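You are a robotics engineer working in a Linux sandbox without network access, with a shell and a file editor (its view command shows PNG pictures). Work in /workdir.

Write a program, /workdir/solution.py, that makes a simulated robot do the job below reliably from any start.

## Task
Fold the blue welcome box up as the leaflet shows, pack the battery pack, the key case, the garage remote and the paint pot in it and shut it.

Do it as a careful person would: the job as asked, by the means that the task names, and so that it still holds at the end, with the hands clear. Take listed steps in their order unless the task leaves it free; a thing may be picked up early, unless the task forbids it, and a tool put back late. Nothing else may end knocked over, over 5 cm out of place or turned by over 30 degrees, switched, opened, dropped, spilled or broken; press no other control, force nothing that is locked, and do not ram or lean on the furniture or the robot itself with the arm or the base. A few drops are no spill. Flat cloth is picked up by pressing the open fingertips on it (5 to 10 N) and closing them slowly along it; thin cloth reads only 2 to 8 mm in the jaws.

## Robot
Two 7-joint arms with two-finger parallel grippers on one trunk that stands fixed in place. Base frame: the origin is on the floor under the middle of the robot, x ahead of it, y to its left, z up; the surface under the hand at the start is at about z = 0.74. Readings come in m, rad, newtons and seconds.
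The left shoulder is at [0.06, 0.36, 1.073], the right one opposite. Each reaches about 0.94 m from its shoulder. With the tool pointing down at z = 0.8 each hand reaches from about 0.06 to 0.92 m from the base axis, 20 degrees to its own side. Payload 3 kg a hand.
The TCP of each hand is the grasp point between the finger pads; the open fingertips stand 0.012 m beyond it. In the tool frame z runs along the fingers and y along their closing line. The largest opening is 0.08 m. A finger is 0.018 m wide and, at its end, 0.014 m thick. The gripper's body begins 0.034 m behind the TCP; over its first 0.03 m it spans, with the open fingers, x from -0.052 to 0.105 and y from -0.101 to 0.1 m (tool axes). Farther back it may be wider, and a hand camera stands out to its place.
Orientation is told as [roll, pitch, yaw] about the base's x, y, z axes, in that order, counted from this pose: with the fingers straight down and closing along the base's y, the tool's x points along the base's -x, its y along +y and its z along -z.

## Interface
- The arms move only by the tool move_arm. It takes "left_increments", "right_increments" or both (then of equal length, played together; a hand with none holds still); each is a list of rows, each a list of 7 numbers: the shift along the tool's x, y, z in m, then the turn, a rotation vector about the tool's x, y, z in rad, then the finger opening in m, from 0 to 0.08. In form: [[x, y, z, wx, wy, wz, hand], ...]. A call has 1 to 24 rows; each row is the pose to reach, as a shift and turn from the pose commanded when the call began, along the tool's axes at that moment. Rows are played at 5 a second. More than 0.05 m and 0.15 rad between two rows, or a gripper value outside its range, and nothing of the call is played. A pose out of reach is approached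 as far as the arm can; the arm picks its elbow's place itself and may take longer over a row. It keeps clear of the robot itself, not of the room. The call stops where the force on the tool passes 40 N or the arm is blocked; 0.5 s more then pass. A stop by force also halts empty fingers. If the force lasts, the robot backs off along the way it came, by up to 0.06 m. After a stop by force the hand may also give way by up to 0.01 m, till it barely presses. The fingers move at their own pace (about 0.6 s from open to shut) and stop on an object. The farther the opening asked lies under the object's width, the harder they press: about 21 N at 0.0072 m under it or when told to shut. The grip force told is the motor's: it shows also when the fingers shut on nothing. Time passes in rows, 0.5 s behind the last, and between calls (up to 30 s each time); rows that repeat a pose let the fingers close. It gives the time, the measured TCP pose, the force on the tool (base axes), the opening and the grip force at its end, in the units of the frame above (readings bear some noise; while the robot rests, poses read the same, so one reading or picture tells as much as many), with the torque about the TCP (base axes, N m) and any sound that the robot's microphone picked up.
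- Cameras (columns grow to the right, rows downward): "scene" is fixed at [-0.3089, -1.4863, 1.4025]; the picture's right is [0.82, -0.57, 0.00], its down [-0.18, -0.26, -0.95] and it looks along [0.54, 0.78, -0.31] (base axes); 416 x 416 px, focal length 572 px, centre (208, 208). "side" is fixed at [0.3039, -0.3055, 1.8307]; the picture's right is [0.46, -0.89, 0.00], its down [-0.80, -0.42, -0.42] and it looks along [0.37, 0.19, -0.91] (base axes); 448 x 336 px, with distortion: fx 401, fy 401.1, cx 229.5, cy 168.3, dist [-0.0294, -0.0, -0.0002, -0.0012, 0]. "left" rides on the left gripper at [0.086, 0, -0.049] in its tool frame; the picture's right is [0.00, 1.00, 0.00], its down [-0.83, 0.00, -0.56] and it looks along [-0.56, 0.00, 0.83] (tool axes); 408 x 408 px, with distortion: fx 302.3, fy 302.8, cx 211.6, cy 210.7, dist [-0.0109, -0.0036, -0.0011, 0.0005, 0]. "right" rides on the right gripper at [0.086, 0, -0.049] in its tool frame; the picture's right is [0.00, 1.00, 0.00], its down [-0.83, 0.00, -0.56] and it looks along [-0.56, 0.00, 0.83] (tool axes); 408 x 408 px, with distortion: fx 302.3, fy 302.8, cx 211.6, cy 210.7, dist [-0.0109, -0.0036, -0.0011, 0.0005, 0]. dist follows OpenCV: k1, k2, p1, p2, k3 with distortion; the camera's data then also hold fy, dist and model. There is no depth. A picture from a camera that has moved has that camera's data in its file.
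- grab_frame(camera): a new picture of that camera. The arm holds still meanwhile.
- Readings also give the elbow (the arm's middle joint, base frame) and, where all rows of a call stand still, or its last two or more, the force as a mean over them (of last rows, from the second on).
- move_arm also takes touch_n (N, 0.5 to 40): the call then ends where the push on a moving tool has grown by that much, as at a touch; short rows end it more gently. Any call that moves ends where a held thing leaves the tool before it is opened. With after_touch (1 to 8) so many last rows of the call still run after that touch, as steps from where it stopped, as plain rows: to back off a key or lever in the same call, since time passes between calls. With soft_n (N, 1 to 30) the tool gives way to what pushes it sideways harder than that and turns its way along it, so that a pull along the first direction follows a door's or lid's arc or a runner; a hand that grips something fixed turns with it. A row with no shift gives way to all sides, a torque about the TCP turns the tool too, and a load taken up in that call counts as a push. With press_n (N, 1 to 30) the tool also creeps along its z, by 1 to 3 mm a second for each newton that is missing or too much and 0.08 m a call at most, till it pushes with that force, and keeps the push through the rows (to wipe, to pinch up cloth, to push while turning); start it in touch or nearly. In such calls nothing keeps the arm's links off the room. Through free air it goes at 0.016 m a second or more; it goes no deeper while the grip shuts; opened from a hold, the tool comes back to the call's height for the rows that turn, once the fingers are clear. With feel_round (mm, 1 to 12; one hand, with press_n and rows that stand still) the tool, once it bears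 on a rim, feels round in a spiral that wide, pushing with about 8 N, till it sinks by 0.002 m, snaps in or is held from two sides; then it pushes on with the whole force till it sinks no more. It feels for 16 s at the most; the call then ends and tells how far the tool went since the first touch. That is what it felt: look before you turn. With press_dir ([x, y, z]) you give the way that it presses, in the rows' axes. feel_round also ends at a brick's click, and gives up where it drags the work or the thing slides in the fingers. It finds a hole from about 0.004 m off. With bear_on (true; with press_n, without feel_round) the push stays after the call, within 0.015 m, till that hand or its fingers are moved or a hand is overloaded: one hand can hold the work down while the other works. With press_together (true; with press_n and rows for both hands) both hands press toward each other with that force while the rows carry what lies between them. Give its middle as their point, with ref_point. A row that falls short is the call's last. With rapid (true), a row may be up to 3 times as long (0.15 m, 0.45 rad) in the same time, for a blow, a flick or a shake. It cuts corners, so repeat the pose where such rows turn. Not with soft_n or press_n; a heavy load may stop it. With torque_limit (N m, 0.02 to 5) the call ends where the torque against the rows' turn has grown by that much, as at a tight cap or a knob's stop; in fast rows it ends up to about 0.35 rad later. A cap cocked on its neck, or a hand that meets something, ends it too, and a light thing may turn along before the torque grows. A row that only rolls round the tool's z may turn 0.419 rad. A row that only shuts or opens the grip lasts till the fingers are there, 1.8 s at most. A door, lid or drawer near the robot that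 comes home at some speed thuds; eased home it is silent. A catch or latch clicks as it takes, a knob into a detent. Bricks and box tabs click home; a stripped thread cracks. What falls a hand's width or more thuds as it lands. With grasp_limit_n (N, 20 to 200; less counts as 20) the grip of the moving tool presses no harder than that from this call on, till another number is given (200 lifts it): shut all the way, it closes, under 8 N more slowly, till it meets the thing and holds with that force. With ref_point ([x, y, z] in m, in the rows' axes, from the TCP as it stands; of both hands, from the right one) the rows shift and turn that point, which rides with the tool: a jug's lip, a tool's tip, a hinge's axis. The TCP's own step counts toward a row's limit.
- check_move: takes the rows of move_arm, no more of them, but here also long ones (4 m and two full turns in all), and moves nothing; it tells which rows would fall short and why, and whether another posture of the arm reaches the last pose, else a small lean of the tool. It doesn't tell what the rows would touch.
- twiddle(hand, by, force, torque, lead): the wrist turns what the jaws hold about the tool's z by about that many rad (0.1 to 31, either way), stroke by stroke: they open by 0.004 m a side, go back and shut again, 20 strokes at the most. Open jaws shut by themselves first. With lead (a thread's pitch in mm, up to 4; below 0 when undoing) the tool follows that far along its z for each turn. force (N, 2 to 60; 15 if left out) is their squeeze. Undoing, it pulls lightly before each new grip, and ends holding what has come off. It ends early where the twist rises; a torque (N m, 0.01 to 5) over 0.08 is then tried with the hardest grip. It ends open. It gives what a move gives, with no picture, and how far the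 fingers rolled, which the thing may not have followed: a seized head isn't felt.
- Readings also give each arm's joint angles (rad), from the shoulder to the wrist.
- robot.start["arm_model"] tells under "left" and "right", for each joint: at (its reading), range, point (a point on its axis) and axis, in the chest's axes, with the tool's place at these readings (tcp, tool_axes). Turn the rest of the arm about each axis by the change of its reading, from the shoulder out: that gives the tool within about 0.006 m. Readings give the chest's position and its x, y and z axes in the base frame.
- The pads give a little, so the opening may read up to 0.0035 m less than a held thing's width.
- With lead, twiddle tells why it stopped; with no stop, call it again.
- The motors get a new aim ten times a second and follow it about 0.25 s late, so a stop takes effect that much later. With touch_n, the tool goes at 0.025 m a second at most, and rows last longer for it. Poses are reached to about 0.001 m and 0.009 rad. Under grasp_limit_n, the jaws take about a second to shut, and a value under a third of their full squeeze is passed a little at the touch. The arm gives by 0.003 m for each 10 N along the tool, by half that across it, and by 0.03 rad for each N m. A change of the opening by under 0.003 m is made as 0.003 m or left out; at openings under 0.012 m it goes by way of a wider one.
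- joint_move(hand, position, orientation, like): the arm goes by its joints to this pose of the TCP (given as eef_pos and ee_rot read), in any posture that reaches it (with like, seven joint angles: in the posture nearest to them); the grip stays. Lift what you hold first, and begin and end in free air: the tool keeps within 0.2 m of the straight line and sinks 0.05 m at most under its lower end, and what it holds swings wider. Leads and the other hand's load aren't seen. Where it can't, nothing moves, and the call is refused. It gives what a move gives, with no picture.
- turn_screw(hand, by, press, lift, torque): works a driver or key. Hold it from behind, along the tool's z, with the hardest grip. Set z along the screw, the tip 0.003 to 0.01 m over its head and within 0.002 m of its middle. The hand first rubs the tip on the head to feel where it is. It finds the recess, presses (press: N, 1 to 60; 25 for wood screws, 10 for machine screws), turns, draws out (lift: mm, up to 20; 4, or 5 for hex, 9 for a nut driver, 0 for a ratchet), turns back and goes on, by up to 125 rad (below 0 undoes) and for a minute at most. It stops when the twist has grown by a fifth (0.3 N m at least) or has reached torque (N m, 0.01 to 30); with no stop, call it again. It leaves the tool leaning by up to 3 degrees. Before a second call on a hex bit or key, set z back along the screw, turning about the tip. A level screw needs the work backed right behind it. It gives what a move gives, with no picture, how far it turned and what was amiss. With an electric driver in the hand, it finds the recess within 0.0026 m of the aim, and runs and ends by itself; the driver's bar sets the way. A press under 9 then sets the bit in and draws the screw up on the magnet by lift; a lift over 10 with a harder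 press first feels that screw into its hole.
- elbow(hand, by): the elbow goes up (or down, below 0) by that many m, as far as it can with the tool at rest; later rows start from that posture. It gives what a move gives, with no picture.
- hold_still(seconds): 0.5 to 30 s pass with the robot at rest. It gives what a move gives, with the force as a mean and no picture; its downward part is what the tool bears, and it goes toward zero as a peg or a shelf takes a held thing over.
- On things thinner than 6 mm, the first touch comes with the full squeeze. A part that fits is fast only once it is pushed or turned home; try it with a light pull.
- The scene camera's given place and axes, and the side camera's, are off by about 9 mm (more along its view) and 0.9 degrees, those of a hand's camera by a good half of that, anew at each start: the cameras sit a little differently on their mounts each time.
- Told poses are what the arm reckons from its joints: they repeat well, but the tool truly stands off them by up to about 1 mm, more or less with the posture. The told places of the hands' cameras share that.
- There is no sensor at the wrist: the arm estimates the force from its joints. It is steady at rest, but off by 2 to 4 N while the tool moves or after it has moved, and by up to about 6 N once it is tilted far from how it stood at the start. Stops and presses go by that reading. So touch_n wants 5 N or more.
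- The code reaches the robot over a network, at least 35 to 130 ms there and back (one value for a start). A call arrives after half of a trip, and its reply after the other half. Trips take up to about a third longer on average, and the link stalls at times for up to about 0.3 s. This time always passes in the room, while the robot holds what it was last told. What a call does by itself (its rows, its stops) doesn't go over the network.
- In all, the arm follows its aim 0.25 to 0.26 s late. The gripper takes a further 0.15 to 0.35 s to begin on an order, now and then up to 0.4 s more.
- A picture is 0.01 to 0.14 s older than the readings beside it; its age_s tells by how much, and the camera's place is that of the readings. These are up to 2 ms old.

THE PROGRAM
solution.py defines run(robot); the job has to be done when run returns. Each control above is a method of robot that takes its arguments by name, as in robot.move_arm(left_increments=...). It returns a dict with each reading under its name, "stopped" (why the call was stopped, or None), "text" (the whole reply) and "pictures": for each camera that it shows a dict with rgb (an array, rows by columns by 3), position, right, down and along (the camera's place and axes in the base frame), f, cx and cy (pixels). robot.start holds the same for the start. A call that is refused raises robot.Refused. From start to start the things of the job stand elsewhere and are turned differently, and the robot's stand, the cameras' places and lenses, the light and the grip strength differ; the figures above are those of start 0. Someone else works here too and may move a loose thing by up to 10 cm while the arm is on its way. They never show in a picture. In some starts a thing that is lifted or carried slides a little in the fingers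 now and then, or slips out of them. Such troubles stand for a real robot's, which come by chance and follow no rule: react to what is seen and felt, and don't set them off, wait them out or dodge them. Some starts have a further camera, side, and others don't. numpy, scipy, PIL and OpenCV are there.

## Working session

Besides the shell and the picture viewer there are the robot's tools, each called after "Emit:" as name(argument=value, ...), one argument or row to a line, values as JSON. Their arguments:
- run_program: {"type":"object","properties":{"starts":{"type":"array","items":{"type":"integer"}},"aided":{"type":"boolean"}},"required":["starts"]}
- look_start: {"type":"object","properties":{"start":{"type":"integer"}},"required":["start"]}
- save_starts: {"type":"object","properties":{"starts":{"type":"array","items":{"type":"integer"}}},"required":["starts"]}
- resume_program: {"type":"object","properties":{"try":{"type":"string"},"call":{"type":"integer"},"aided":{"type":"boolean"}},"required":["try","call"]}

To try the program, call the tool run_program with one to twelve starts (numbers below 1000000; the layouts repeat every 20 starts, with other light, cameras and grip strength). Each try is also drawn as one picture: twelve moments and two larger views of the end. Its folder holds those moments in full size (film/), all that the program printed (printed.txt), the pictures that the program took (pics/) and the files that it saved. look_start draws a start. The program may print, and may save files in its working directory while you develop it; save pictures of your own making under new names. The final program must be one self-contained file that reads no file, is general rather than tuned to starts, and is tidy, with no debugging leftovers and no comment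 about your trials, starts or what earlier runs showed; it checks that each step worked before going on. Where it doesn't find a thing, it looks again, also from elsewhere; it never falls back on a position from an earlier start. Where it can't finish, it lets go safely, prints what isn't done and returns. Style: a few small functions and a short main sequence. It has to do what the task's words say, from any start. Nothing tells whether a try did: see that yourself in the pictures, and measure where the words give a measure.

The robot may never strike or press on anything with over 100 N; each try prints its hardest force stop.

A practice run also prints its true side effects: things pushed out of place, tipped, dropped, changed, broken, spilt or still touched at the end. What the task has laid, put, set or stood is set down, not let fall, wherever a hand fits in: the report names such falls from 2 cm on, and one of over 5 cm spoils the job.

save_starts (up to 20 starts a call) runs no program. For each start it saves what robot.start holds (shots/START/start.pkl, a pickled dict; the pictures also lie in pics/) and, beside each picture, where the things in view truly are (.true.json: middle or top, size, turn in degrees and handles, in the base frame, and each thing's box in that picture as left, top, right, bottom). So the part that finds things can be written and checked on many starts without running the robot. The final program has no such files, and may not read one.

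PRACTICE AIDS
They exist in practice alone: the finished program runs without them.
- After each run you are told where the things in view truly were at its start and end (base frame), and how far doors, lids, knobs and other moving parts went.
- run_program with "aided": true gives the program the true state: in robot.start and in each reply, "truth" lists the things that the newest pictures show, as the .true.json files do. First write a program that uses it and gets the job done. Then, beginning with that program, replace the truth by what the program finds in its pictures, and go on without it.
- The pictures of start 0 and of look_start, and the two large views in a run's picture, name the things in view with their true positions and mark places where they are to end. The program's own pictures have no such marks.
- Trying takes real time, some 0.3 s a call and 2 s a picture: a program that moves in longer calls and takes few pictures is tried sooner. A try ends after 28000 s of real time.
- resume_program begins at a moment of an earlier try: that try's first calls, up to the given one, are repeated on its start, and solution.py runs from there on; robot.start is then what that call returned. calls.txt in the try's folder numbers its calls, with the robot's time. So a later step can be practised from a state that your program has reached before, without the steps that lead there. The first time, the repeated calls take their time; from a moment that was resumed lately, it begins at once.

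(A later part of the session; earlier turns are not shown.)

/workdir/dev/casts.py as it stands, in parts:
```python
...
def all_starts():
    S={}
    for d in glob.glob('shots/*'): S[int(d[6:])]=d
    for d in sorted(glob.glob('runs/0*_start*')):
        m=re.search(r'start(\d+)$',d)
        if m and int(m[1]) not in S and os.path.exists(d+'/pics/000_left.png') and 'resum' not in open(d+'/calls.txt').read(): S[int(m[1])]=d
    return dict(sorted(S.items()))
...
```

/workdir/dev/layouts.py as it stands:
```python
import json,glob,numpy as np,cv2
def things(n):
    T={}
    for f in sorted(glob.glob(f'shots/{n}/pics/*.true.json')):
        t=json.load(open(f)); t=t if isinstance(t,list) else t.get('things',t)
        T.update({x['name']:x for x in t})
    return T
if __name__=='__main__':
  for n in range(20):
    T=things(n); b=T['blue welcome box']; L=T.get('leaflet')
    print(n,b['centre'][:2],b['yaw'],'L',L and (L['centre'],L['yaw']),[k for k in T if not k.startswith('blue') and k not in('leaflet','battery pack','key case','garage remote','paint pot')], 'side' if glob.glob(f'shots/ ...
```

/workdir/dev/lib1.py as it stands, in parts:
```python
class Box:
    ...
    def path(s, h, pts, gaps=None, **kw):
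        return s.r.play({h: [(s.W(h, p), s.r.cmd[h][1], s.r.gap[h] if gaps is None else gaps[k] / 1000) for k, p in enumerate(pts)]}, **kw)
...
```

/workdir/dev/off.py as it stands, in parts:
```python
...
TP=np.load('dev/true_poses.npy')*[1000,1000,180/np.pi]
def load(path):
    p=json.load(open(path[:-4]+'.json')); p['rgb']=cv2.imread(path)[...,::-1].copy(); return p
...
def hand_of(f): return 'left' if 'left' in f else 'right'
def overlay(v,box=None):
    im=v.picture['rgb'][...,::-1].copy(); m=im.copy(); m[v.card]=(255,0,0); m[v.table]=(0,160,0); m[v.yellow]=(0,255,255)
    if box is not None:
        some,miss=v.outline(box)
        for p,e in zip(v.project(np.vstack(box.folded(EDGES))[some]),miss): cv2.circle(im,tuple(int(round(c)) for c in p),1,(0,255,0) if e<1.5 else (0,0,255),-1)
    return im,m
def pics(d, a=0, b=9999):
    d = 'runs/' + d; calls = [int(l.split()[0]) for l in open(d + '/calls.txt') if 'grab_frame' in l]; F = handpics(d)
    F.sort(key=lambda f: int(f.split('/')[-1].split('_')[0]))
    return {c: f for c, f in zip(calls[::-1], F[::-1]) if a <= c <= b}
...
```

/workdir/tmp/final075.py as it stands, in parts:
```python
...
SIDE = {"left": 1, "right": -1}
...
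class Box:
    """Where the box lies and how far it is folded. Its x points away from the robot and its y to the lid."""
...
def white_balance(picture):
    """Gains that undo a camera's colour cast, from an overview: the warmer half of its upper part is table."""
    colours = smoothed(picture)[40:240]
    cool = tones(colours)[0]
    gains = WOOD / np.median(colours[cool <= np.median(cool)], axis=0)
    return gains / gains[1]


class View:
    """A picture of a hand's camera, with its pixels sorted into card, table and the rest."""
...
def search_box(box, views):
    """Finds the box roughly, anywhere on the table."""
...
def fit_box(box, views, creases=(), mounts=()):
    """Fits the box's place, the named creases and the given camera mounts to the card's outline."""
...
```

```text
truly, at the end (base frame, m): blue welcome box middle [0.521, -0.001, 0.741], turned 0.0 degrees; battery pack middle [0.49, 0.041, 0.751], turned 91.0 degrees; blue welcome box inside top [0.521, 0.0, 0.743], turned 0.0 degrees; garage remote middle [0.559, 0.04, 0.751], turned 0.0 degrees; blue welcome box wall top middle [0.521, -0.095, 0.79], turned to 88.5 degrees (shut 90.0, open 0.0); blue welcome box front wall middle [0.521, -0.098, 0.766], turned to 89.4 degrees (shut 90.0, open 0.0); blue welcome box inner wall middle [0.521, -0.091, 0.766], turned to 90.6 degrees (shut 90.0, open 0.0); blue welcome box lid flap middle [0.521, -0.087, 0.768], turned to 86.4 degrees (shut 90.0, open 0.0); blue welcome box left front ear middle [0.458, -0.095, 0.766], turned to 89.6 degrees (shut 90.0, open 0.0); blue welcome box right front ear middle [0.583, -0.095, 0.766], turned to 89.6 degrees (shut 90.0, open 0.0); blue welcome box lid middle [0.521, 0.006, 0.788], turned to 93.3 degrees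 (shut 90.0, open 0.0); blue welcome box left lid wing middle [0.434, 0.002, 0.769], turned to 90.4 degrees (shut 90.0, open 0.0); blue welcome box right lid wing middle [0.607, 0.003, 0.769], turned to 91.2 degrees (shut 90.0, open 0.0); blue welcome box left side middle [0.429, -0.002, 0.766], turned to 89.3 degrees (shut 90.0, open 0.0); blue welcome box right side middle [0.612, -0.001, 0.766], turned to 89.3 degrees (shut 90.0, open 0.0); blue welcome box back wall middle [0.52, 0.096, 0.766], turned to 87.4 degrees (shut 90.0, open 0.0)
truly, parts that move: blue welcome box front wall turns from 90 (shut) to 0 (open) degrees: -0 at the start, -0.2 to 90 on the way, 89.4 at the end; blue welcome box wall top turns from 90 (shut) to 0 (open) degrees: -0 at the start, -0 to 96.6 on the way, 88.5 at the end; blue welcome box inner wall turns from 90 (shut) to 0 (open) degrees: 0 at the start, 0 to 108.9 on the way, 90.6 at the end; blue welcome box left front ear turns from 90 (shut) to 0 (open) degrees: -0 at the start, -0 to 168.4 on the way, 89.6 at the end; blue welcome box right front ear turns from 90 (shut) to 0 (open) degrees: -0 at the start, -0 to 169 on the way, 89.6 at the end; blue welcome box left side turns from 90 (shut) to 0 (open) degrees: 0 at the start, -0.1 to 92 on the way, 89.3 at the end; blue welcome box right side turns from 90 (shut) to 0 (open) degrees: 0 at the start, 0 to 91.9 on the way, 89.3 at the end; blue welcome box right lid wing turns from 90 (shut) to 0 (open) degrees: 0 at the start, 0 to 172 on the way, 91.2 at the end
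Could not pack the battery pack: the battery pack is no longer where it was.
The box is folded, packed and shut.

start 65: the program ran to its end; ended at 773 s after 491 calls; force stops 0; side effects: none; picture: runs/080_start65/film.png
truly, at the start (base frame, m): blue welcome box middle [0.638, -0.042, 0.741], turned 10.0 degrees; battery pack middle [0.665, 0.384, 0.748], turned 23.0 degrees; blue welcome box inside top [0.637, -0.04, 0.743], turned 10.0 degrees; key case middle [0.592, -0.341, 0.749], turned 4.0 degrees; garage remote middle [0.588, -0.478, 0.748], turned -136.0 degrees; paint pot middle [0.553, 0.383, 0.75], turned -10.0 degrees; blue welcome box inner wall middle [0.667, -0.215, 0.741], turned to 0.0 degrees (shut 90.0, open 0.0); blue welcome box wall top middle [0.663, -0.188, 0.741], turned to -0.0 degrees (shut 90.0, open 0.0); blue welcome box left front ear middle [0.545, -0.182, 0.741], turned to -0.0 degrees (shut 90.0, open 0.0); blue welcome box front wall middle [0.658, -0.161, 0.741], turned to -0.0 degrees (shut 90.0, open 0.0); blue welcome box right lid wing middle [0.701, 0.212, 0.741], turned to 0.0 degrees (shut 90.0, open 0.0); blue welcome box lid middle [0.597, 0.191, 0.741], turned to 0.0 degrees (shut 90.0, open 0.0); blue welcome box right back ear middle [0.731, 0.096, 0.741], turned to 0.0 degrees (shut 90.0, open 0.0); blue welcome box back wall middle [0.617, 0.077, 0.741], turned to -0.0 degrees (shut 90.0, open 0.0); blue welcome box right front ear middle [0.772, -0.143, 0.741], turned to -0.0 degrees (shut 90.0, open 0.0); blue welcome box lid flap middle [0.578, 0.3, 0.741], turned to 0.0 degrees (shut 90.0, open 0.0)
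truly, at the end (base frame, m): blue welcome box middle [0.52, -0.006, 0.741], turned 0.0 degrees; battery pack middle [0.49, 0.039, 0.751], turned 90.0 degrees; blue welcome box inside top [0.52, -0.004, 0.743], turned 0.0 degrees; key case middle [0.553, -0.041, 0.752], turned 89.0 degrees; garage remote middle [0.56, 0.04, 0.751], turned 180.0 degrees; blue welcome box wall top middle [0.52, -0.099, 0.79], turned to 88.2 degrees (shut 90.0, open 0.0); blue welcome box front wall middle [0.52, -0.102, 0.766], turned to 89.4 degrees (shut 90.0, open 0.0); blue welcome box inner wall middle [0.52, -0.095, 0.766], turned to 90.9 degrees (shut 90.0, open 0.0); blue welcome box lid flap middle [0.52, -0.091, 0.767], turned to 86.3 degrees (shut 90.0, open 0.0); blue welcome box left front ear middle [0.457, -0.099, 0.766], turned to 89.6 degrees (shut 90.0, open 0.0); blue welcome box right front ear middle [0.582, -0.099, 0.766], turned to 89.6 degrees (shut 90.0, open 0.0); blue welcome box lid middle [0.52, 0.001, 0.788], turned to 93.4 degrees (shut 90.0, open 0.0); blue welcome box left lid wing middle [0.433, -0.001, 0.769], turned to 90.8 degrees (shut 90.0, open 0.0); blue welcome box right lid wing middle [0.607, -0.002, 0.769], turned to 90.7 degrees (shut 90.0, open 0.0); blue welcome box left side middle [0.428, -0.005, 0.766], turned to 89.3 degrees (shut 90.0, open 0.0); blue welcome box right side middle [0.612, -0.006, 0.766], turned to 89.3 degrees (shut 90.0, open 0.0)
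truly, parts that move: blue welcome box inner wall turns from 90 (shut) to 0 (open) degrees: 0 at the start, 0 to 109.1 on the way, 90.9 at the end; blue welcome box wall top turns from 90 (shut) to 0 (open) degrees: -0 at the start, -0 to 92 on the way, 88.2 at the end; blue welcome box left front ear turns from 90 (shut) to 0 (open) degrees: -0 at the start, -0 to 168.7 on the way, 89.6 at the end; blue welcome box front wall turns from 90 (shut) to 0 (open) degrees: -0 at the start, -0.2 to 90.5 on the way, 89.4 at the end; blue welcome box right lid wing turns from 90 (shut) to 0 (open) degrees: 0 at the start, 0 to 172 on the way, 90.7 at the end; blue welcome box lid turns from 90 (shut) to 0 (open) degrees: 0 at the start, -2.3 to 93.4 on the way, 93.4 at the end; blue welcome box right back ear turns from 90 (shut) to 0 (open) degrees: 0 at the start, 0 to 168.6 on the way, 89.5 at the end; blue welcome box back wall turns from 90 (shut) to 0 (open) degrees: -0 at the start, -0.2 to 90.5 on the way, 87.4 at the end
The box is folded, packed and shut.

start 66: the program ran to its end; ended at 691 s after 437 calls; force stops 1, the hardest at 40 N; side effects: none; picture: runs/080_start66/film.png
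truly, at the start (base frame, m): blue welcome box middle [0.458, -0.094, 0.741], turned 27.0 degrees; battery pack middle [0.428, 0.443, 0.748], turned -8.0 degrees; blue welcome box inside top [0.457, -0.093, 0.743], turned 27.0 degrees; key case middle [0.488, -0.431, 0.749], turned 6.0 degrees; garage remote middle [0.609, -0.318, 0.748], turned -60.0 degrees; paint pot middle [0.329, 0.512, 0.75], turned 177.0 degrees; blue welcome box inner wall middle [0.537, -0.25, 0.741], turned to 0.0 degrees (shut 90.0, open 0.0); blue welcome box wall top middle [0.525, -0.226, 0.741], turned to -0.0 degrees (shut 90.0, open 0.0); blue welcome box right front ear middle [0.616, -0.151, 0.741], turned to -0.0 degrees (shut 90.0, open 0.0); blue welcome box front wall middle [0.513, -0.202, 0.741], turned to -0.0 degrees (shut 90.0, open 0.0); blue welcome box left front ear middle [0.41, -0.256, 0.741], turned to -0.0 degrees (shut 90.0, open 0.0); leaflet middle [0.745, 0.076, 0.873], turned -81.0 degrees; blue welcome box right side middle [0.561, -0.042, 0.741], turned to 0.0 degrees (shut 90.0, open 0.0); blue welcome box right lid wing middle [0.443, 0.167, 0.741], turned to 0.0 degrees (shut 90.0, open 0.0); blue welcome box left side middle [0.355, -0.147, 0.741], turned to 0.0 degrees (shut 90.0, open 0.0); blue welcome box right back ear middle [0.506, 0.065, 0.741], turned to 0.0 degrees (shut 90.0, open 0.0)
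truly, at the end (base frame, m): blue welcome box middle [0.429, -0.026, 0.741], turned 6.0 degrees; battery pack middle [0.395, 0.013, 0.751], turned -84.0 degrees; blue welcome box inside top [0.429, -0.025, 0.743], turned 6.0 degrees; key case middle [0.47, -0.06, 0.752], turned 96.0 degrees; garage remote middle [0.465, 0.022, 0.751], turned 6.0 degrees; paint pot middle [0.398, -0.066, 0.753], turned -176.0 degrees; blue welcome box wall top middle [0.439, -0.119, 0.79], turned to 88.4 degrees (shut 90.0, open 0.0); blue welcome box front wall middle [0.439, -0.123, 0.766], turned to 89.4 degrees (shut 90.0, open 0.0); blue welcome box inner wall middle [0.439, -0.116, 0.766], turned to 90.7 degrees (shut 90.0, open 0.0); blue welcome box lid flap middle [0.438, -0.111, 0.768], turned to 86.5 degrees (shut 90.0, open 0.0); blue welcome box right front ear middle [0.501, -0.113, 0.766], turned to 89.6 degrees (shut 90.0, open 0.0); blue welcome box left front ear middle [0.377, -0.126, 0.766], turned to 89.6 degrees (shut 90.0, open 0.0); blue welcome box lid middle [0.429, -0.019, 0.789], turned to 93.1 degrees (shut 90.0, open 0.0); blue welcome box right lid wing middle [0.515, -0.013, 0.77], turned to 91.2 degrees (shut 90.0, open 0.0); blue welcome box left lid wing middle [0.343, -0.031, 0.77], turned to 90.7 degrees (shut 90.0, open 0.0); blue welcome box right side middle [0.521, -0.017, 0.766], turned to 89.3 degrees (shut 90.0, open 0.0)
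truly, parts that move: blue welcome box inner wall turns from 90 (shut) to 0 (open) degrees: 0 at the start, 0 to 111.2 on the way, 90.7 at the end; blue welcome box wall top turns from 90 (shut) to 0 (open) degrees: -0 at the start, -0 to 88.7 on the way, 88.4 at the end; blue welcome box right front ear turns from 90 (shut) to 0 (open) degrees: -0 at the start, -0 to 169.8 on the way, 89.6 at the end; blue welcome box front wall turns from 90 (shut) to 0 (open) degrees: -0 at the start, -0.2 to 90.5 on the way, 89.4 at the end; blue welcome box left front ear turns from 90 (shut) to 0 (open) degrees: -0 at the start, -0 to 169.3 on the way, 89.6 at the end; blue welcome box right side turns from 90 (shut) to 0 (open) degrees: 0 at the start, -0.1 to 91.9 on the way, 89.3 at the end; blue welcome box right lid wing turns from 90 (shut) to 0 (open) degrees: 0 at the start, 0 to 172 on the way, 91.2 at the end; blue welcome box left side turns from 90 (shut) to 0 (open) degrees: 0 at the start, 0 to 92 on the way, 89.3 at the end
The box is folded, packed and shut.

start 67: the program crashed; ended at 94 s after 65 calls; force stops 0; side effects: none; picture: runs/080_start67/film.png
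truly, at the start (base frame, m): blue welcome box middle [0.459, -0.01, 0.741], turned 19.0 degrees; battery pack middle [0.46, 0.401, 0.748], turned -21.0 degrees; blue welcome box inside top [0.458, -0.009, 0.743], turned 19.0 degrees; key case middle [0.446, -0.398, 0.749], turned -136.0 degrees; garage remote middle [0.717, -0.285, 0.748], turned -100.0 degrees; paint pot middle [0.631, 0.151, 0.75], turned 167.0 degrees; blue welcome box right back ear middle [0.528, 0.141, 0.741], turned to 0.0 degrees (shut 90.0, open 0.0); blue welcome box right lid wing middle [0.48, 0.251, 0.741], turned to 0.0 degrees (shut 90.0, open 0.0); blue welcome box inner wall middle [0.517, -0.175, 0.741], turned to 0.0 degrees (shut 90.0, open 0.0); blue welcome box wall top middle [0.508, -0.15, 0.741], turned to -0.0 degrees (shut 90.0, open 0.0); blue welcome box front wall middle [0.499, -0.124, 0.741], turned to -0.0 degrees (shut 90.0, open 0.0); leaflet middle [0.792, 0.065, 0.873], turned -96.0 degrees; blue welcome box right side middle [0.568, 0.028, 0.741], turned to 0.0 degrees (shut 90.0, open 0.0); blue welcome box back wall middle [0.419, 0.104, 0.741], turned to -0.0 degrees (shut 90.0, open 0.0); blue welcome box lid middle [0.381, 0.213, 0.741], turned to 0.0 degrees (shut 90.0, open 0.0); blue welcome box left front ear middle [0.39, -0.164, 0.741], turned to -0.0 degrees (shut 90.0, open 0.0)
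truly, at the end (base frame, m): blue welcome box middle [0.459, -0.01, 0.741], turned 19.0 degrees; battery pack middle [0.46, 0.401, 0.748], turned -21.0 degrees; blue welcome box inside top [0.458, -0.009, 0.743], turned 19.0 degrees; key case middle [0.446, -0.398, 0.749], turned -136.0 degrees; garage remote middle [0.717, -0.285, 0.748], turned -100.0 degrees; paint pot middle [0.631, 0.151, 0.75], turned 167.0 degrees; blue welcome box lid flap middle [0.344, 0.317, 0.741], turned to 0.0 degrees (shut 90.0, open 0.0); blue welcome box inner wall middle [0.517, -0.175, 0.741], turned to 0.0 degrees (shut 90.0, open 0.0); blue welcome box wall top middle [0.508, -0.15, 0.741], turned to -0.0 degrees (shut 90.0, open 0.0); blue welcome box front wall middle [0.499, -0.124, 0.741], turned to -0.0 degrees (shut 90.0, open 0.0); blue welcome box lid middle [0.381, 0.213, 0.741], turned to 0.0 degrees (shut 90.0, open 0.0); blue welcome box right front ear middle [0.609, -0.088, 0.741], turned to -0.0 degrees (shut 90.0, open 0.0); blue welcome box left front ear middle [0.39, -0.164, 0.741], turned to -0.0 degrees (shut 90.0, open 0.0); blue welcome box right lid wing middle [0.48, 0.251, 0.741], turned to 0.0 degrees (shut 90.0, open 0.0); blue welcome box left lid wing middle [0.28, 0.181, 0.741], turned to 0.0 degrees (shut 90.0, open 0.0); blue welcome box right side middle [0.568, 0.028, 0.741], turned to 0.0 degrees (shut 90.0, open 0.0)
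truly, parts that move: blue welcome box right back ear turns from 90 (shut) to 0 (open) degrees: 0 at the start, 0 to 0 on the way, 0 at the end; blue welcome box right lid wing turns from 90 (shut) to 0 (open) degrees: 0 at the start, 0 to 0 on the way, 0 at the end; blue welcome box inner wall turns from 90 (shut) to 0 (open) degrees: 0 at the start, 0 to 0 on the way, 0 at the end; blue welcome box wall top turns from 90 (shut) to 0 (open) degrees: -0 at the start, -0 to -0 on the way, -0 at the end; blue welcome box front wall turns from 90 (shut) to 0 (open) degrees: -0 at the start, -0 to -0 on the way, -0 at the end; blue welcome box right side turns from 90 (shut) to 0 (open) degrees: 0 at the start, 0 to 0 on the way, 0 at the end; blue welcome box back wall turns from 90 (shut) to 0 (open) degrees: -0 at the start, -0 to -0 on the way, -0 at the end; blue welcome box lid turns from 90 (shut) to 0 (open) degrees: 0 at the start, 0 to 0 on the way, 0 at the end
Could not find the blank: the pictures of the blank do not agree.
Could not find the blank: the pictures of the blank do not agree.
Could not find the blank: the pictures of the blank do not agree.
Could not find the blank: the pictures of the blank do not agree.
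Traceback (most recent call last):
  File "solution.py", line 1300, in run
    print("Not done:", ", ".join([title, *dict(ahead)]))
                                          ~~~~^^^^^^^
  File "solution.py", line 1273, in steps
    first = handle(job)
  File "solution.py", line 869, in handle
    margins = np.min([on_map(job.support, ears), from_shoulder(ears) - 305, (40, 39)], axis=0)
                      ~~~~~~^^^^^^^^^^^^^^^^^^^
  File "solution.py", line 307, in on_map
    return lookup(np.float32(chart), (points[..., :2] - MAP_ORIGIN) / CELL)
  File "solution.py", line 303, in lookup
    return map_coordinates(image, np.moveaxis(pixels, -1, 0)[::-1], float, order=1, mode="nearest")
RuntimeError: input and output rank must be > 0

start 68: the program ran to its end; ended at 803 s after 508 calls; force stops 0; side effects: none; picture: runs/080_start68/film.png
truly, at the start (base frame, m): blue welcome box middle [0.51, -0.053, 0.741], turned 5.0 degrees; battery pack middle [0.555, 0.378, 0.748], turned 77.0 degrees; blue welcome box inside top [0.51, -0.052, 0.743], turned 5.0 degrees; key case middle [0.606, -0.316, 0.749], turned -86.0 degrees; garage remote middle [0.548, -0.416, 0.748], turned 29.0 degrees; paint pot middle [0.714, 0.418, 0.75], turned -119.0 degrees; blue welcome box right lid wing middle [0.595, 0.195, 0.741], turned to 0.0 degrees (shut 90.0, open 0.0); blue welcome box right back ear middle [0.615, 0.077, 0.741], turned to 0.0 degrees (shut 90.0, open 0.0); blue welcome box inner wall middle [0.526, -0.228, 0.741], turned to 0.0 degrees (shut 90.0, open 0.0); blue welcome box wall top middle [0.524, -0.201, 0.741], turned to -0.0 degrees (shut 90.0, open 0.0); blue welcome box lid middle [0.489, 0.182, 0.741], turned to 0.0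 degrees (shut 90.0, open 0.0); blue welcome box front wall middle [0.521, -0.174, 0.741], turned to -0.0 degrees (shut 90.0, open 0.0); blue welcome box right front ear middle [0.636, -0.165, 0.741], turned to -0.0 degrees (shut 90.0, open 0.0); blue welcome box lid flap middle [0.48, 0.293, 0.741], turned to 0.0 degrees (shut 90.0, open 0.0); blue welcome box back wall middle [0.5, 0.067, 0.741], turned to -0.0 degrees (shut 90.0, open 0.0); blue welcome box left front ear middle [0.406, -0.186, 0.741], turned to -0.0 degrees (shut 90.0, open 0.0)
truly, at the end (base frame, m): blue welcome box middle [0.519, -0.049, 0.741], turned 0.0 degrees; blue welcome box inside top [0.519, -0.047, 0.743], turned 0.0 degrees; key case middle [0.555, -0.084, 0.752], turned -90.0 degrees; garage remote middle [0.559, -0.004, 0.751], turned 0.0 degrees; paint pot middle [0.482, -0.083, 0.753], turned -119.0 degrees; blue welcome box wall top middle [0.519, -0.142, 0.79], turned to 86.3 degrees (shut 90.0, open 0.0); blue welcome box front wall middle [0.519, -0.145, 0.766], turned to 89.4 degrees (shut 90.0, open 0.0); blue welcome box inner wall middle [0.519, -0.138, 0.766], turned to 92.8 degrees (shut 90.0, open 0.0); blue welcome box lid flap middle [0.519, -0.134, 0.768], turned to 86.4 degrees (shut 90.0, open 0.0); blue welcome box left front ear middle [0.457, -0.142, 0.766], turned to 89.6 degrees (shut 90.0, open 0.0); blue welcome box right front ear middle [0.582, -0.142, 0.766], turned to 89.6 degrees (shut 90.0, open 0.0); blue welcome box lid middle [0.519, -0.041, 0.788], turned to 93.3 degrees (shut 90.0, open 0.0); blue welcome box right lid wing middle [0.606, -0.044, 0.769], turned to 90.8 degrees (shut 90.0, open 0.0); blue welcome box left lid wing middle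 [0.432, -0.045, 0.769], turned to 90.4 degrees (shut 90.0, open 0.0); blue welcome box left side middle [0.427, -0.049, 0.766], turned to 89.3 degrees (shut 90.0, open 0.0); blue welcome box right side middle [0.611, -0.048, 0.766], turned to 89.3 degrees (shut 90.0, open 0.0)
truly, parts that move: blue welcome box right lid wing turns from 90 (shut) to 0 (open) degrees: 0 at the start, 0 to 172 on the way, 90.8 at the end; blue welcome box right back ear turns from 90 (shut) to 0 (open) degrees: 0 at the start, 0 to 168.8 on the way, 89.5 at the end; blue welcome box inner wall turns from 90 (shut) to 0 (open) degrees: 0 at the start, 0 to 110.6 on the way, 92.8 at the end; blue welcome box wall top turns from 90 (shut) to 0 (open) degrees: -0 at the start, -0 to 87.6 on the way, 86.3 at the end; blue welcome box lid turns from 90 (shut) to 0 (open) degrees: 0 at the start, -2.5 to 93.3 on the way, 93.3 at the end; blue welcome box front wall turns from 90 (shut) to 0 (open) degrees: -0 at the start, -0.1 to 90.4 on the way, 89.4 at the end; blue welcome box right front ear turns from 90 (shut) to 0 (open) degrees: -0 at the start, -0 to 169.2 on the way, 89.6 at the end; blue welcome box lid flap turns from 90 (shut) to 0 (open) degrees: 0 at the start, 0 to 109.7 on the way, 86.4 at the end
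Could not make room: the key case is not between the fingers.
The box is folded, packed and shut.

start 69: the program ran to its end; ended at 740 s after 463 calls; force stops 1, the hardest at 40 N; side effects: none; picture: runs/080_start69/film.png
truly, at the start (base frame, m): blue welcome box middle [0.466, 0.065, 0.741], turned -25.0 degrees; battery pack middle [0.426, 0.471, 0.748], turned -173.0 degrees; blue welcome box inside top [0.466, 0.067, 0.743], turned -25.0 degrees; key case middle [0.642, -0.305, 0.749], turned 54.0 degrees; garage remote middle [0.715, -0.151, 0.748], turned 21.0 degrees; paint pot middle [0.521, 0.499, 0.75], turned -73.0 degrees; blue welcome box right front ear middle [0.52, -0.094, 0.741], turned to -0.0 degrees (shut 90.0, open 0.0); blue welcome box front wall middle [0.415, -0.045, 0.741], turned to -0.0 degrees (shut 90.0, open 0.0); blue welcome box wall top middle [0.404, -0.07, 0.741], turned to -0.0 degrees (shut 90.0, open 0.0); blue welcome box inner wall middle [0.393, -0.094, 0.741], turned to 0.0 degrees (shut 90.0, open 0.0); blue welcome box right side middle [0.571, 0.017, 0.741], turned to 0.0 degrees (shut 90.0, open 0.0); blue welcome box left lid wing middle [0.469, 0.327, 0.741], turned to 0.0 degrees (shut 90.0, open 0.0); blue welcome box left front ear middle [0.31, 0.002, 0.741], turned to -0.0 degrees (shut 90.0, open 0.0); blue welcome box lid flap middle [0.61, 0.381, 0.741], turned to 0.0 degrees (shut 90.0, open 0.0); blue welcome box lid middle [0.564, 0.28, 0.741], turned to 0.0 degrees (shut 90.0, open 0.0); blue welcome box left side middle [0.36, 0.113, 0.741], turned to 0.0 degrees (shut 90.0, open 0.0)
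truly, at the end (base frame, m): blue welcome box middle [0.438, 0.054, 0.741], turned -9.0 degrees; battery pack middle [0.415, 0.102, 0.751], turned -99.0 degrees; blue welcome box inside top [0.438, 0.056, 0.743], turned -9.0 degrees; garage remote middle [0.485, 0.092, 0.751], turned -10.0 degrees; blue welcome box wall top middle [0.423, -0.038, 0.79], turned to 87.7 degrees (shut 90.0, open 0.0); blue welcome box front wall middle [0.423, -0.041, 0.766], turned to 89.4 degrees (shut 90.0, open 0.0); blue welcome box inner wall middle [0.424, -0.034, 0.766], turned to 91.5 degrees (shut 90.0, open 0.0); blue welcome box lid flap middle [0.425, -0.03, 0.767], turned to 86.1 degrees (shut 90.0, open 0.0); blue welcome box right front ear middle [0.485, -0.048, 0.766], turned to 89.6 degrees (shut 90.0, open 0.0); blue welcome box left front ear middle [0.362, -0.028, 0.766], turned to 89.6 degrees (shut 90.0, open 0.0); blue welcome box lid middle [0.439, 0.061, 0.788], turned to 93.5 degrees (shut 90.0, open 0.0); blue welcome box right lid wing middle [0.524, 0.045, 0.769], turned to 90.8 degrees (shut 90.0, open 0.0); blue welcome box left lid wing middle [0.353, 0.072, 0.769], turned to 90.7 degrees (shut 90.0, open 0.0); blue welcome box right side middle [0.529, 0.04, 0.766], turned to 89.3 degrees (shut 90.0, open 0.0); blue welcome box left side middle [0.348, 0.069, 0.766], turned to 89.3 degrees (shut 90.0, open 0.0); blue welcome box back wall middle [0.454, 0.151, 0.766], turned to 87.4 degrees (shut 90.0, open 0.0)
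truly, parts that move: blue welcome box right front ear turns from 90 (shut) to 0 (open) degrees: -0 at the start, -0 to 168.6 on the way, 89.6 at the end; blue welcome box front wall turns from 90 (shut) to 0 (open) degrees: -0 at the start, -0.2 to 90.4 on the way, 89.4 at the end; blue welcome box wall top turns from 90 (shut) to 0 (open) degrees: -0 at the start, -0 to 88.1 on the way, 87.7 at the end; blue welcome box inner wall turns from 90 (shut) to 0 (open) degrees: 0 at the start, 0 to 111 on the way, 91.5 at the end; blue welcome box right side turns from 90 (shut) to 0 (open) degrees: 0 at the start, -0.1 to 91.9 on the way, 89.3 at the end; blue welcome box left lid wing turns from 90 (shut) to 0 (open) degrees: 0 at the start, 0 to 171.8 on the way, 90.7 at the end; blue welcome box left front ear turns from 90 (shut) to 0 (open) degrees: -0 at the start, -0 to 168.8 on the way, 89.6 at the end; blue welcome box lid flap turns from 90 (shut) to 0 (open) degrees: 0 at the start, 0 to 110.6 on the way, 86.1 at the end
The box is folded, packed and shut.

start 70: the program ran to its end; ended at 747 s after 481 calls; force stops 0; side effects: none; picture: runs/080_start70/film.png
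truly, at the start (base frame, m): blue welcome box middle [0.449, 0.132, 0.741], turned 176.0 degrees; battery pack middle [0.546, 0.409, 0.748], turned -93.0 degrees; blue welcome box inside top [0.449, 0.13, 0.743], turned 176.0 degrees; key case middle [0.395, -0.32, 0.749], turned 96.0 degrees; garage remote middle [0.576, -0.31, 0.748], turned 22.0 degrees; paint pot middle [0.604, 0.49, 0.75], turned 6.0 degrees; blue welcome box inner wall middle [0.461, 0.306, 0.741], turned to 0.0 degrees (shut 90.0, open 0.0); blue welcome box left lid wing middle [0.539, -0.114, 0.741], turned to 0.0 degrees (shut 90.0, open 0.0); blue welcome box wall top middle [0.459, 0.28, 0.741], turned to -0.0 degrees (shut 90.0, open 0.0); blue welcome box front wall middle [0.457, 0.252, 0.741], turned to -0.0 degrees (shut 90.0, open 0.0); blue welcome box left front ear middle [0.573, 0.246, 0.741], turned to -0.0 degrees (shut 90.0, open 0.0); blue welcome box left back ear middle [0.556, 0.004, 0.741], turned to 0.0 degrees (shut 90.0, open 0.0); blue welcome box right front ear middle [0.342, 0.262, 0.741], turned to -0.0 degrees (shut 90.0, open 0.0); blue welcome box lid middle [0.433, -0.104, 0.741], turned to 0.0 degrees (shut 90.0, open 0.0); leaflet middle [0.755, 0.15, 0.873], turned -94.0 degrees; blue welcome box lid flap middle [0.426, -0.215, 0.741], turned to 0.0 degrees (shut 90.0, open 0.0)
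truly, at the end (base frame, m): blue welcome box middle [0.442, 0.004, 0.741], turned -177.0 degrees; battery pack middle [0.414, -0.043, 0.751], turned -87.0 degrees; blue welcome box inside top [0.442, 0.002, 0.743], turned -177.0 degrees; key case middle [0.474, 0.043, 0.752], turned 93.0 degrees; garage remote middle [0.483, -0.038, 0.751], turned 3.0 degrees; paint pot middle [0.403, 0.04, 0.753], turned 9.0 degrees; blue welcome box wall top middle [0.437, 0.097, 0.79], turned to 88.5 degrees (shut 90.0, open 0.0); blue welcome box front wall middle [0.437, 0.101, 0.766], turned to 89.4 degrees (shut 90.0, open 0.0); blue welcome box inner wall middle [0.437, 0.094, 0.766], turned to 90.7 degrees (shut 90.0, open 0.0); blue welcome box lid flap middle [0.437, 0.089, 0.768], turned to 86.4 degrees (shut 90.0, open 0.0); blue welcome box right front ear middle [0.375, 0.094, 0.766], turned to 89.6 degrees (shut 90.0, open 0.0); blue welcome box left front ear middle [0.499, 0.101, 0.766], turned to 89.6 degrees (shut 90.0, open 0.0); blue welcome box lid middle [0.442, -0.003, 0.788], turned to 93.3 degrees (shut 90.0, open 0.0); blue welcome box right lid wing middle [0.355, -0.005, 0.769], turned to 90.2 degrees (shut 90.0, open 0.0); blue welcome box right side middle [0.35, -0.001, 0.766], turned to 89.3 degrees (shut 90.0, open 0.0); blue welcome box left lid wing middle [0.529, 0.005, 0.769], turned to 90.7 degrees (shut 90.0, open 0.0)
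truly, parts that move: blue welcome box inner wall turns from 90 (shut) to 0 (open) degrees: 0 at the start, -1.6 to 108.8 on the way, 90.7 at the end; blue welcome box left lid wing turns from 90 (shut) to 0 (open) degrees: 0 at the start, 0 to 172 on the way, 90.7 at the end; blue welcome box wall top turns from 90 (shut) to 0 (open) degrees: -0 at the start, -0 to 96.4 on the way, 88.5 at the end; blue welcome box front wall turns from 90 (shut) to 0 (open) degrees: -0 at the start, -0.2 to 90.2 on the way, 89.4 at the end; blue welcome box left front ear turns from 90 (shut) to 0 (open) degrees: -0 at the start, -0.1 to 169 on the way, 89.6 at the end; blue welcome box left back ear turns from 90 (shut) to 0 (open) degrees: 0 at the start, 0 to 168.4 on the way, 89.5 at the end; blue welcome box right front ear turns from 90 (shut) to 0 (open) degrees: -0 at the start, -0 to 168.1 on the way, 89.6 at the end; blue welcome box lid turns from 90 (shut) to 0 (open) degrees: 0 at the start, -2.2 to 93.3 on the way, 93.3 at the end
The box is folded, packed and shut.
```

```bash
cd /workdir; cat > dev/sv.py <<'E'
exec(open('dev/off.py').read())
F=list(pics(sys.argv[1]).values())[::-1][:8]
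mounts={h:np.zeros(6) for h in SIDE}; G={}
V=[View(load(f),mounts[hand_of(f)],G.setdefault(hand_of(f),white_balance(load(f)))) for f in F]
box=Box(); search_box(box,V[:4]); print(G,box.place,box.lid_side,TP[int(sys.argv[1].split('start')[1])%20])
H=fit_box(box,V[:4],mounts=list(mounts.values())); print([(int(h.sum()),len(h)) for h in H],box.place,mounts)
H=fit_box(box,V,mounts=list(mounts.values())); print([(int(h.sum()),len(h)) for h in H],box.place,mounts)
ims=[np.vstack(overlay(v,box)) for v in V]
cv2.imwrite('tmp/v.png',cv2.resize(np.vstack([np.hstack(ims[:4]),np.hstack(ims[4:])]),None,fx=.7,fy=.7,interpolation=cv2.INTER_AREA))
E
python dev/sv.py 080_start67
```

```text
{'left': array([1.  , 1.  , 1.04]), 'right': array([1.17, 1.  , 0.77])} [460.   0.  21.] 1 [458.95 -10.24  19.33]
[(180, 180), (0, 254), (322, 323), (0, 130)] [454.01  -6.61  19.4 ] {'left': array([ 0.05,  1.07, -2.44,  0.04, -0.19,  0.16]), 'right': array([0., 0., 0., 0., 0., 0.])}
[(179, 179), (0, 258), (321, 322), (0, 132), (0, 133), (144, 146), (0, 275), (239, 243)] [459.99  -9.87  19.38] {'left': array([-2.28,  4.04, -0.35, -0.2 , -0.27,  0.16]), 'right': array([0., 0., 0., 0., 0., 0.])}
```

View /workdir/tmp/v.png

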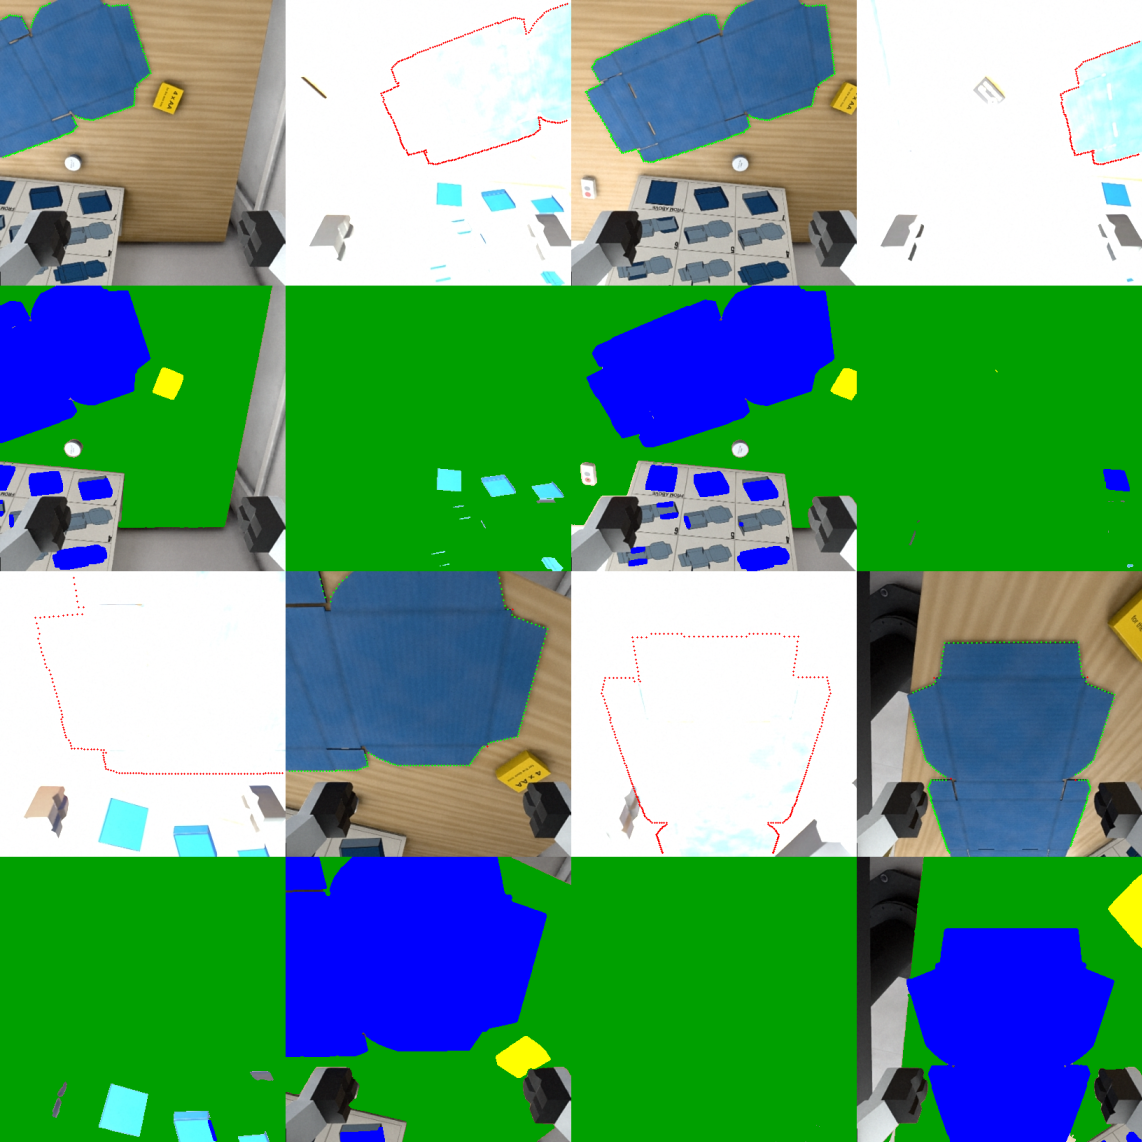

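```bash
cd /workdir && python - <<'E'
exec(open('dev/off.py').read())
F=sorted(glob.glob('runs/080_start67/pics/*.png'))
print([(f.split('/')[-1][:-4],int(cv2.imread(f).mean())) for f in F])
ims=[cv2.resize(cv2.imread(f'runs/{r}/pics/000_{c}.png'),(300,300)) if glob.glob(f'runs/{r}/pics/000_{c}.png') else np.zeros((300,300,3),np.uint8) for r in ('080_start67','080_start50') for c in ('left','right','scene','side')]
cv2.imwrite('tmp/v.png',np.vstack([np.hstack(ims[:4]),np.hstack(ims[4:])]))
print(open('runs/080_start67/pics/000_right.json').read())
exec(open('dev/casts.py').read().split("if __name__")[0])
S=all_starts(); R=[]
for s,d in S.items():
    for c in ('left','right','scene','side'):
        if os.path.exists(f'{d}/pics/000_{c}.png'):
            im=cv2.imread(f'{d}/pics/000_{c}.png'); m=im.reshape(-1,3).mean(0); R.append((c,s,int(m.mean()),round(float(np.log(m[0]/m[2])),2),round(float(np.log(m[1]**2/m[0]/m[2])),2)))
for c in ('left','right','scene','side'):
    Q=[r[1:] for r in R if r[0]==c]; print(c,len(Q))
    for k in (1,2,3): Q.sort(key=lambda r:r[k]); print('   ',[(q[0],q[k]) for q in Q[:3]+[Q[len(Q)//2]]+Q[-3:]])
E
```

```text
[('000_left', 132), ('000_right', 245), ('000_scene', 134), ('000_side', 130), ('002_left', 129), ('003_right', 250), ('006_left', 136), ('007_right', 250), ('013_right', 249), ('014_left', 104), ('020_right', 252), ('021_left', 106), ('024_left', 121), ('025_right', 250), ('027_left', 134), ('028_right', 250), ('033_right', 249), ('034_left', 96), ('038_right', 251), ('039_left', 112), ('042_left', 117), ('043_right', 249), ('045_left', 137), ('046_right', 249), ('051_right', 249), ('052_left', 112), ('056_right', 252), ('057_left', 121), ('060_left', 121), ('061_right', 249), ('063_left', 143), ('064_right', 250), ('070_right', 248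), ('071_left', 112), ('076_right', 252), ('077_left', 119)]
{"position": [0.3991, -0.1934, 1.0936], "right": [-0.0013, 1.0, -0.0005], "down": [0.8272, 0.0014, 0.5618], "along": [0.5618, 0.0004, -0.8272], "f": 302.3, "cx": 211.6, "cy": 210.7, "fy": 302.8, "dist": [-0.0109, -0.0036, -0.0011, 0.0005, 0], "model": "radial", "age_s": 0.086}
left 171
    [(35, 99), (64, 100), (1096, 100), (70, 124), (1006, 159), (4, 167), (1022, 167)]
    [(50, -0.41), (1046, -0.35), (18, -0.34), (1080, -0.05), (1028, 0.24), (1071, 0.27), (2, 0.28)]
    [(38, -0.05), (50, -0.04), (1071, -0.04), (1077, 0.04), (1011, 0.1), (54, 0.1), (26, 0.13)]
right 171
    [(1043, 106), (6, 113), (58, 113), (1099, 148), (1098, 181), (1083, 187), (67, 245)]
    [(1047, -0.3), (1019, -0.3), (70, -0.27), (1007, -0.08), (1090, 0.17), (46, 0.17), (1013, 0.2)]
    [(1012, -0.05), (39, -0.03), (55, -0.02), (1079, 0.04), (1062, 0.09), (1031, 0.1), (1044, 0.1)]
scene 171
    [(61, 81), (4, 104), (1090, 108), (1078, 149), (1008, 180), (47, 189), (66, 190)]
    [(1069, -0.27), (31, -0.26), (1020, -0.24), (1074, -0.08), (1066, 0.08), (1040, 0.08), (0, 0.11)]
    [(1080, -0.04), (43, -0.04), (1065, -0.04), (1087, 0.02), (21, 0.07), (1075, 0.07), (1066, 0.07)]
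side 171
    [(1083, 99), (39, 102), (1058, 102), (1085, 132), (1039, 169), (1018, 174), (53, 184)]
    [(1000, -0.2), (25, -0.18), (29, -0.17), (39, -0.04), (1, 0.09), (1092, 0.09), (1004, 0.14)]
    [(1012, -0.05), (3, -0.04), (61, -0.04), (47, 0.01), (1004, 0.07), (54, 0.08), (4, 0.08)]
```

View /workdir/tmp/v.png

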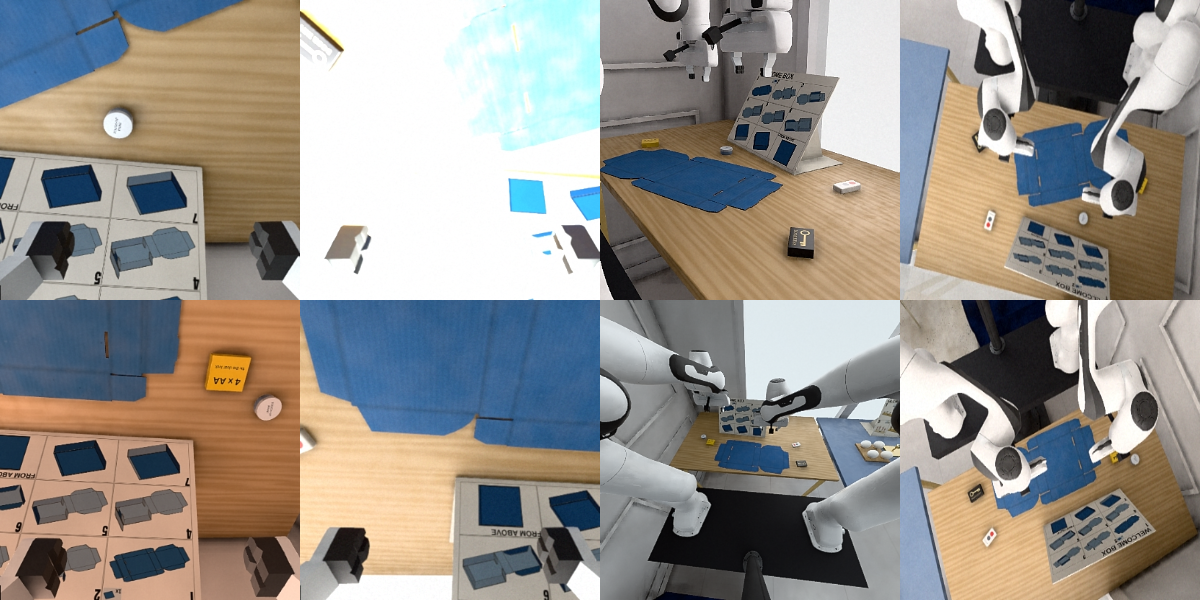

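Emit:
save_starts(
  starts=[50,67],
)

```text
shots/50: start.pkl, pics/000_scene.true.json, pics/000_right.true.json, pics/000_left.true.json, pics/000_side.true.json
shots/67: start.pkl, pics/000_scene.true.json, pics/000_right.true.json, pics/000_left.true.json, pics/000_side.true.json
```

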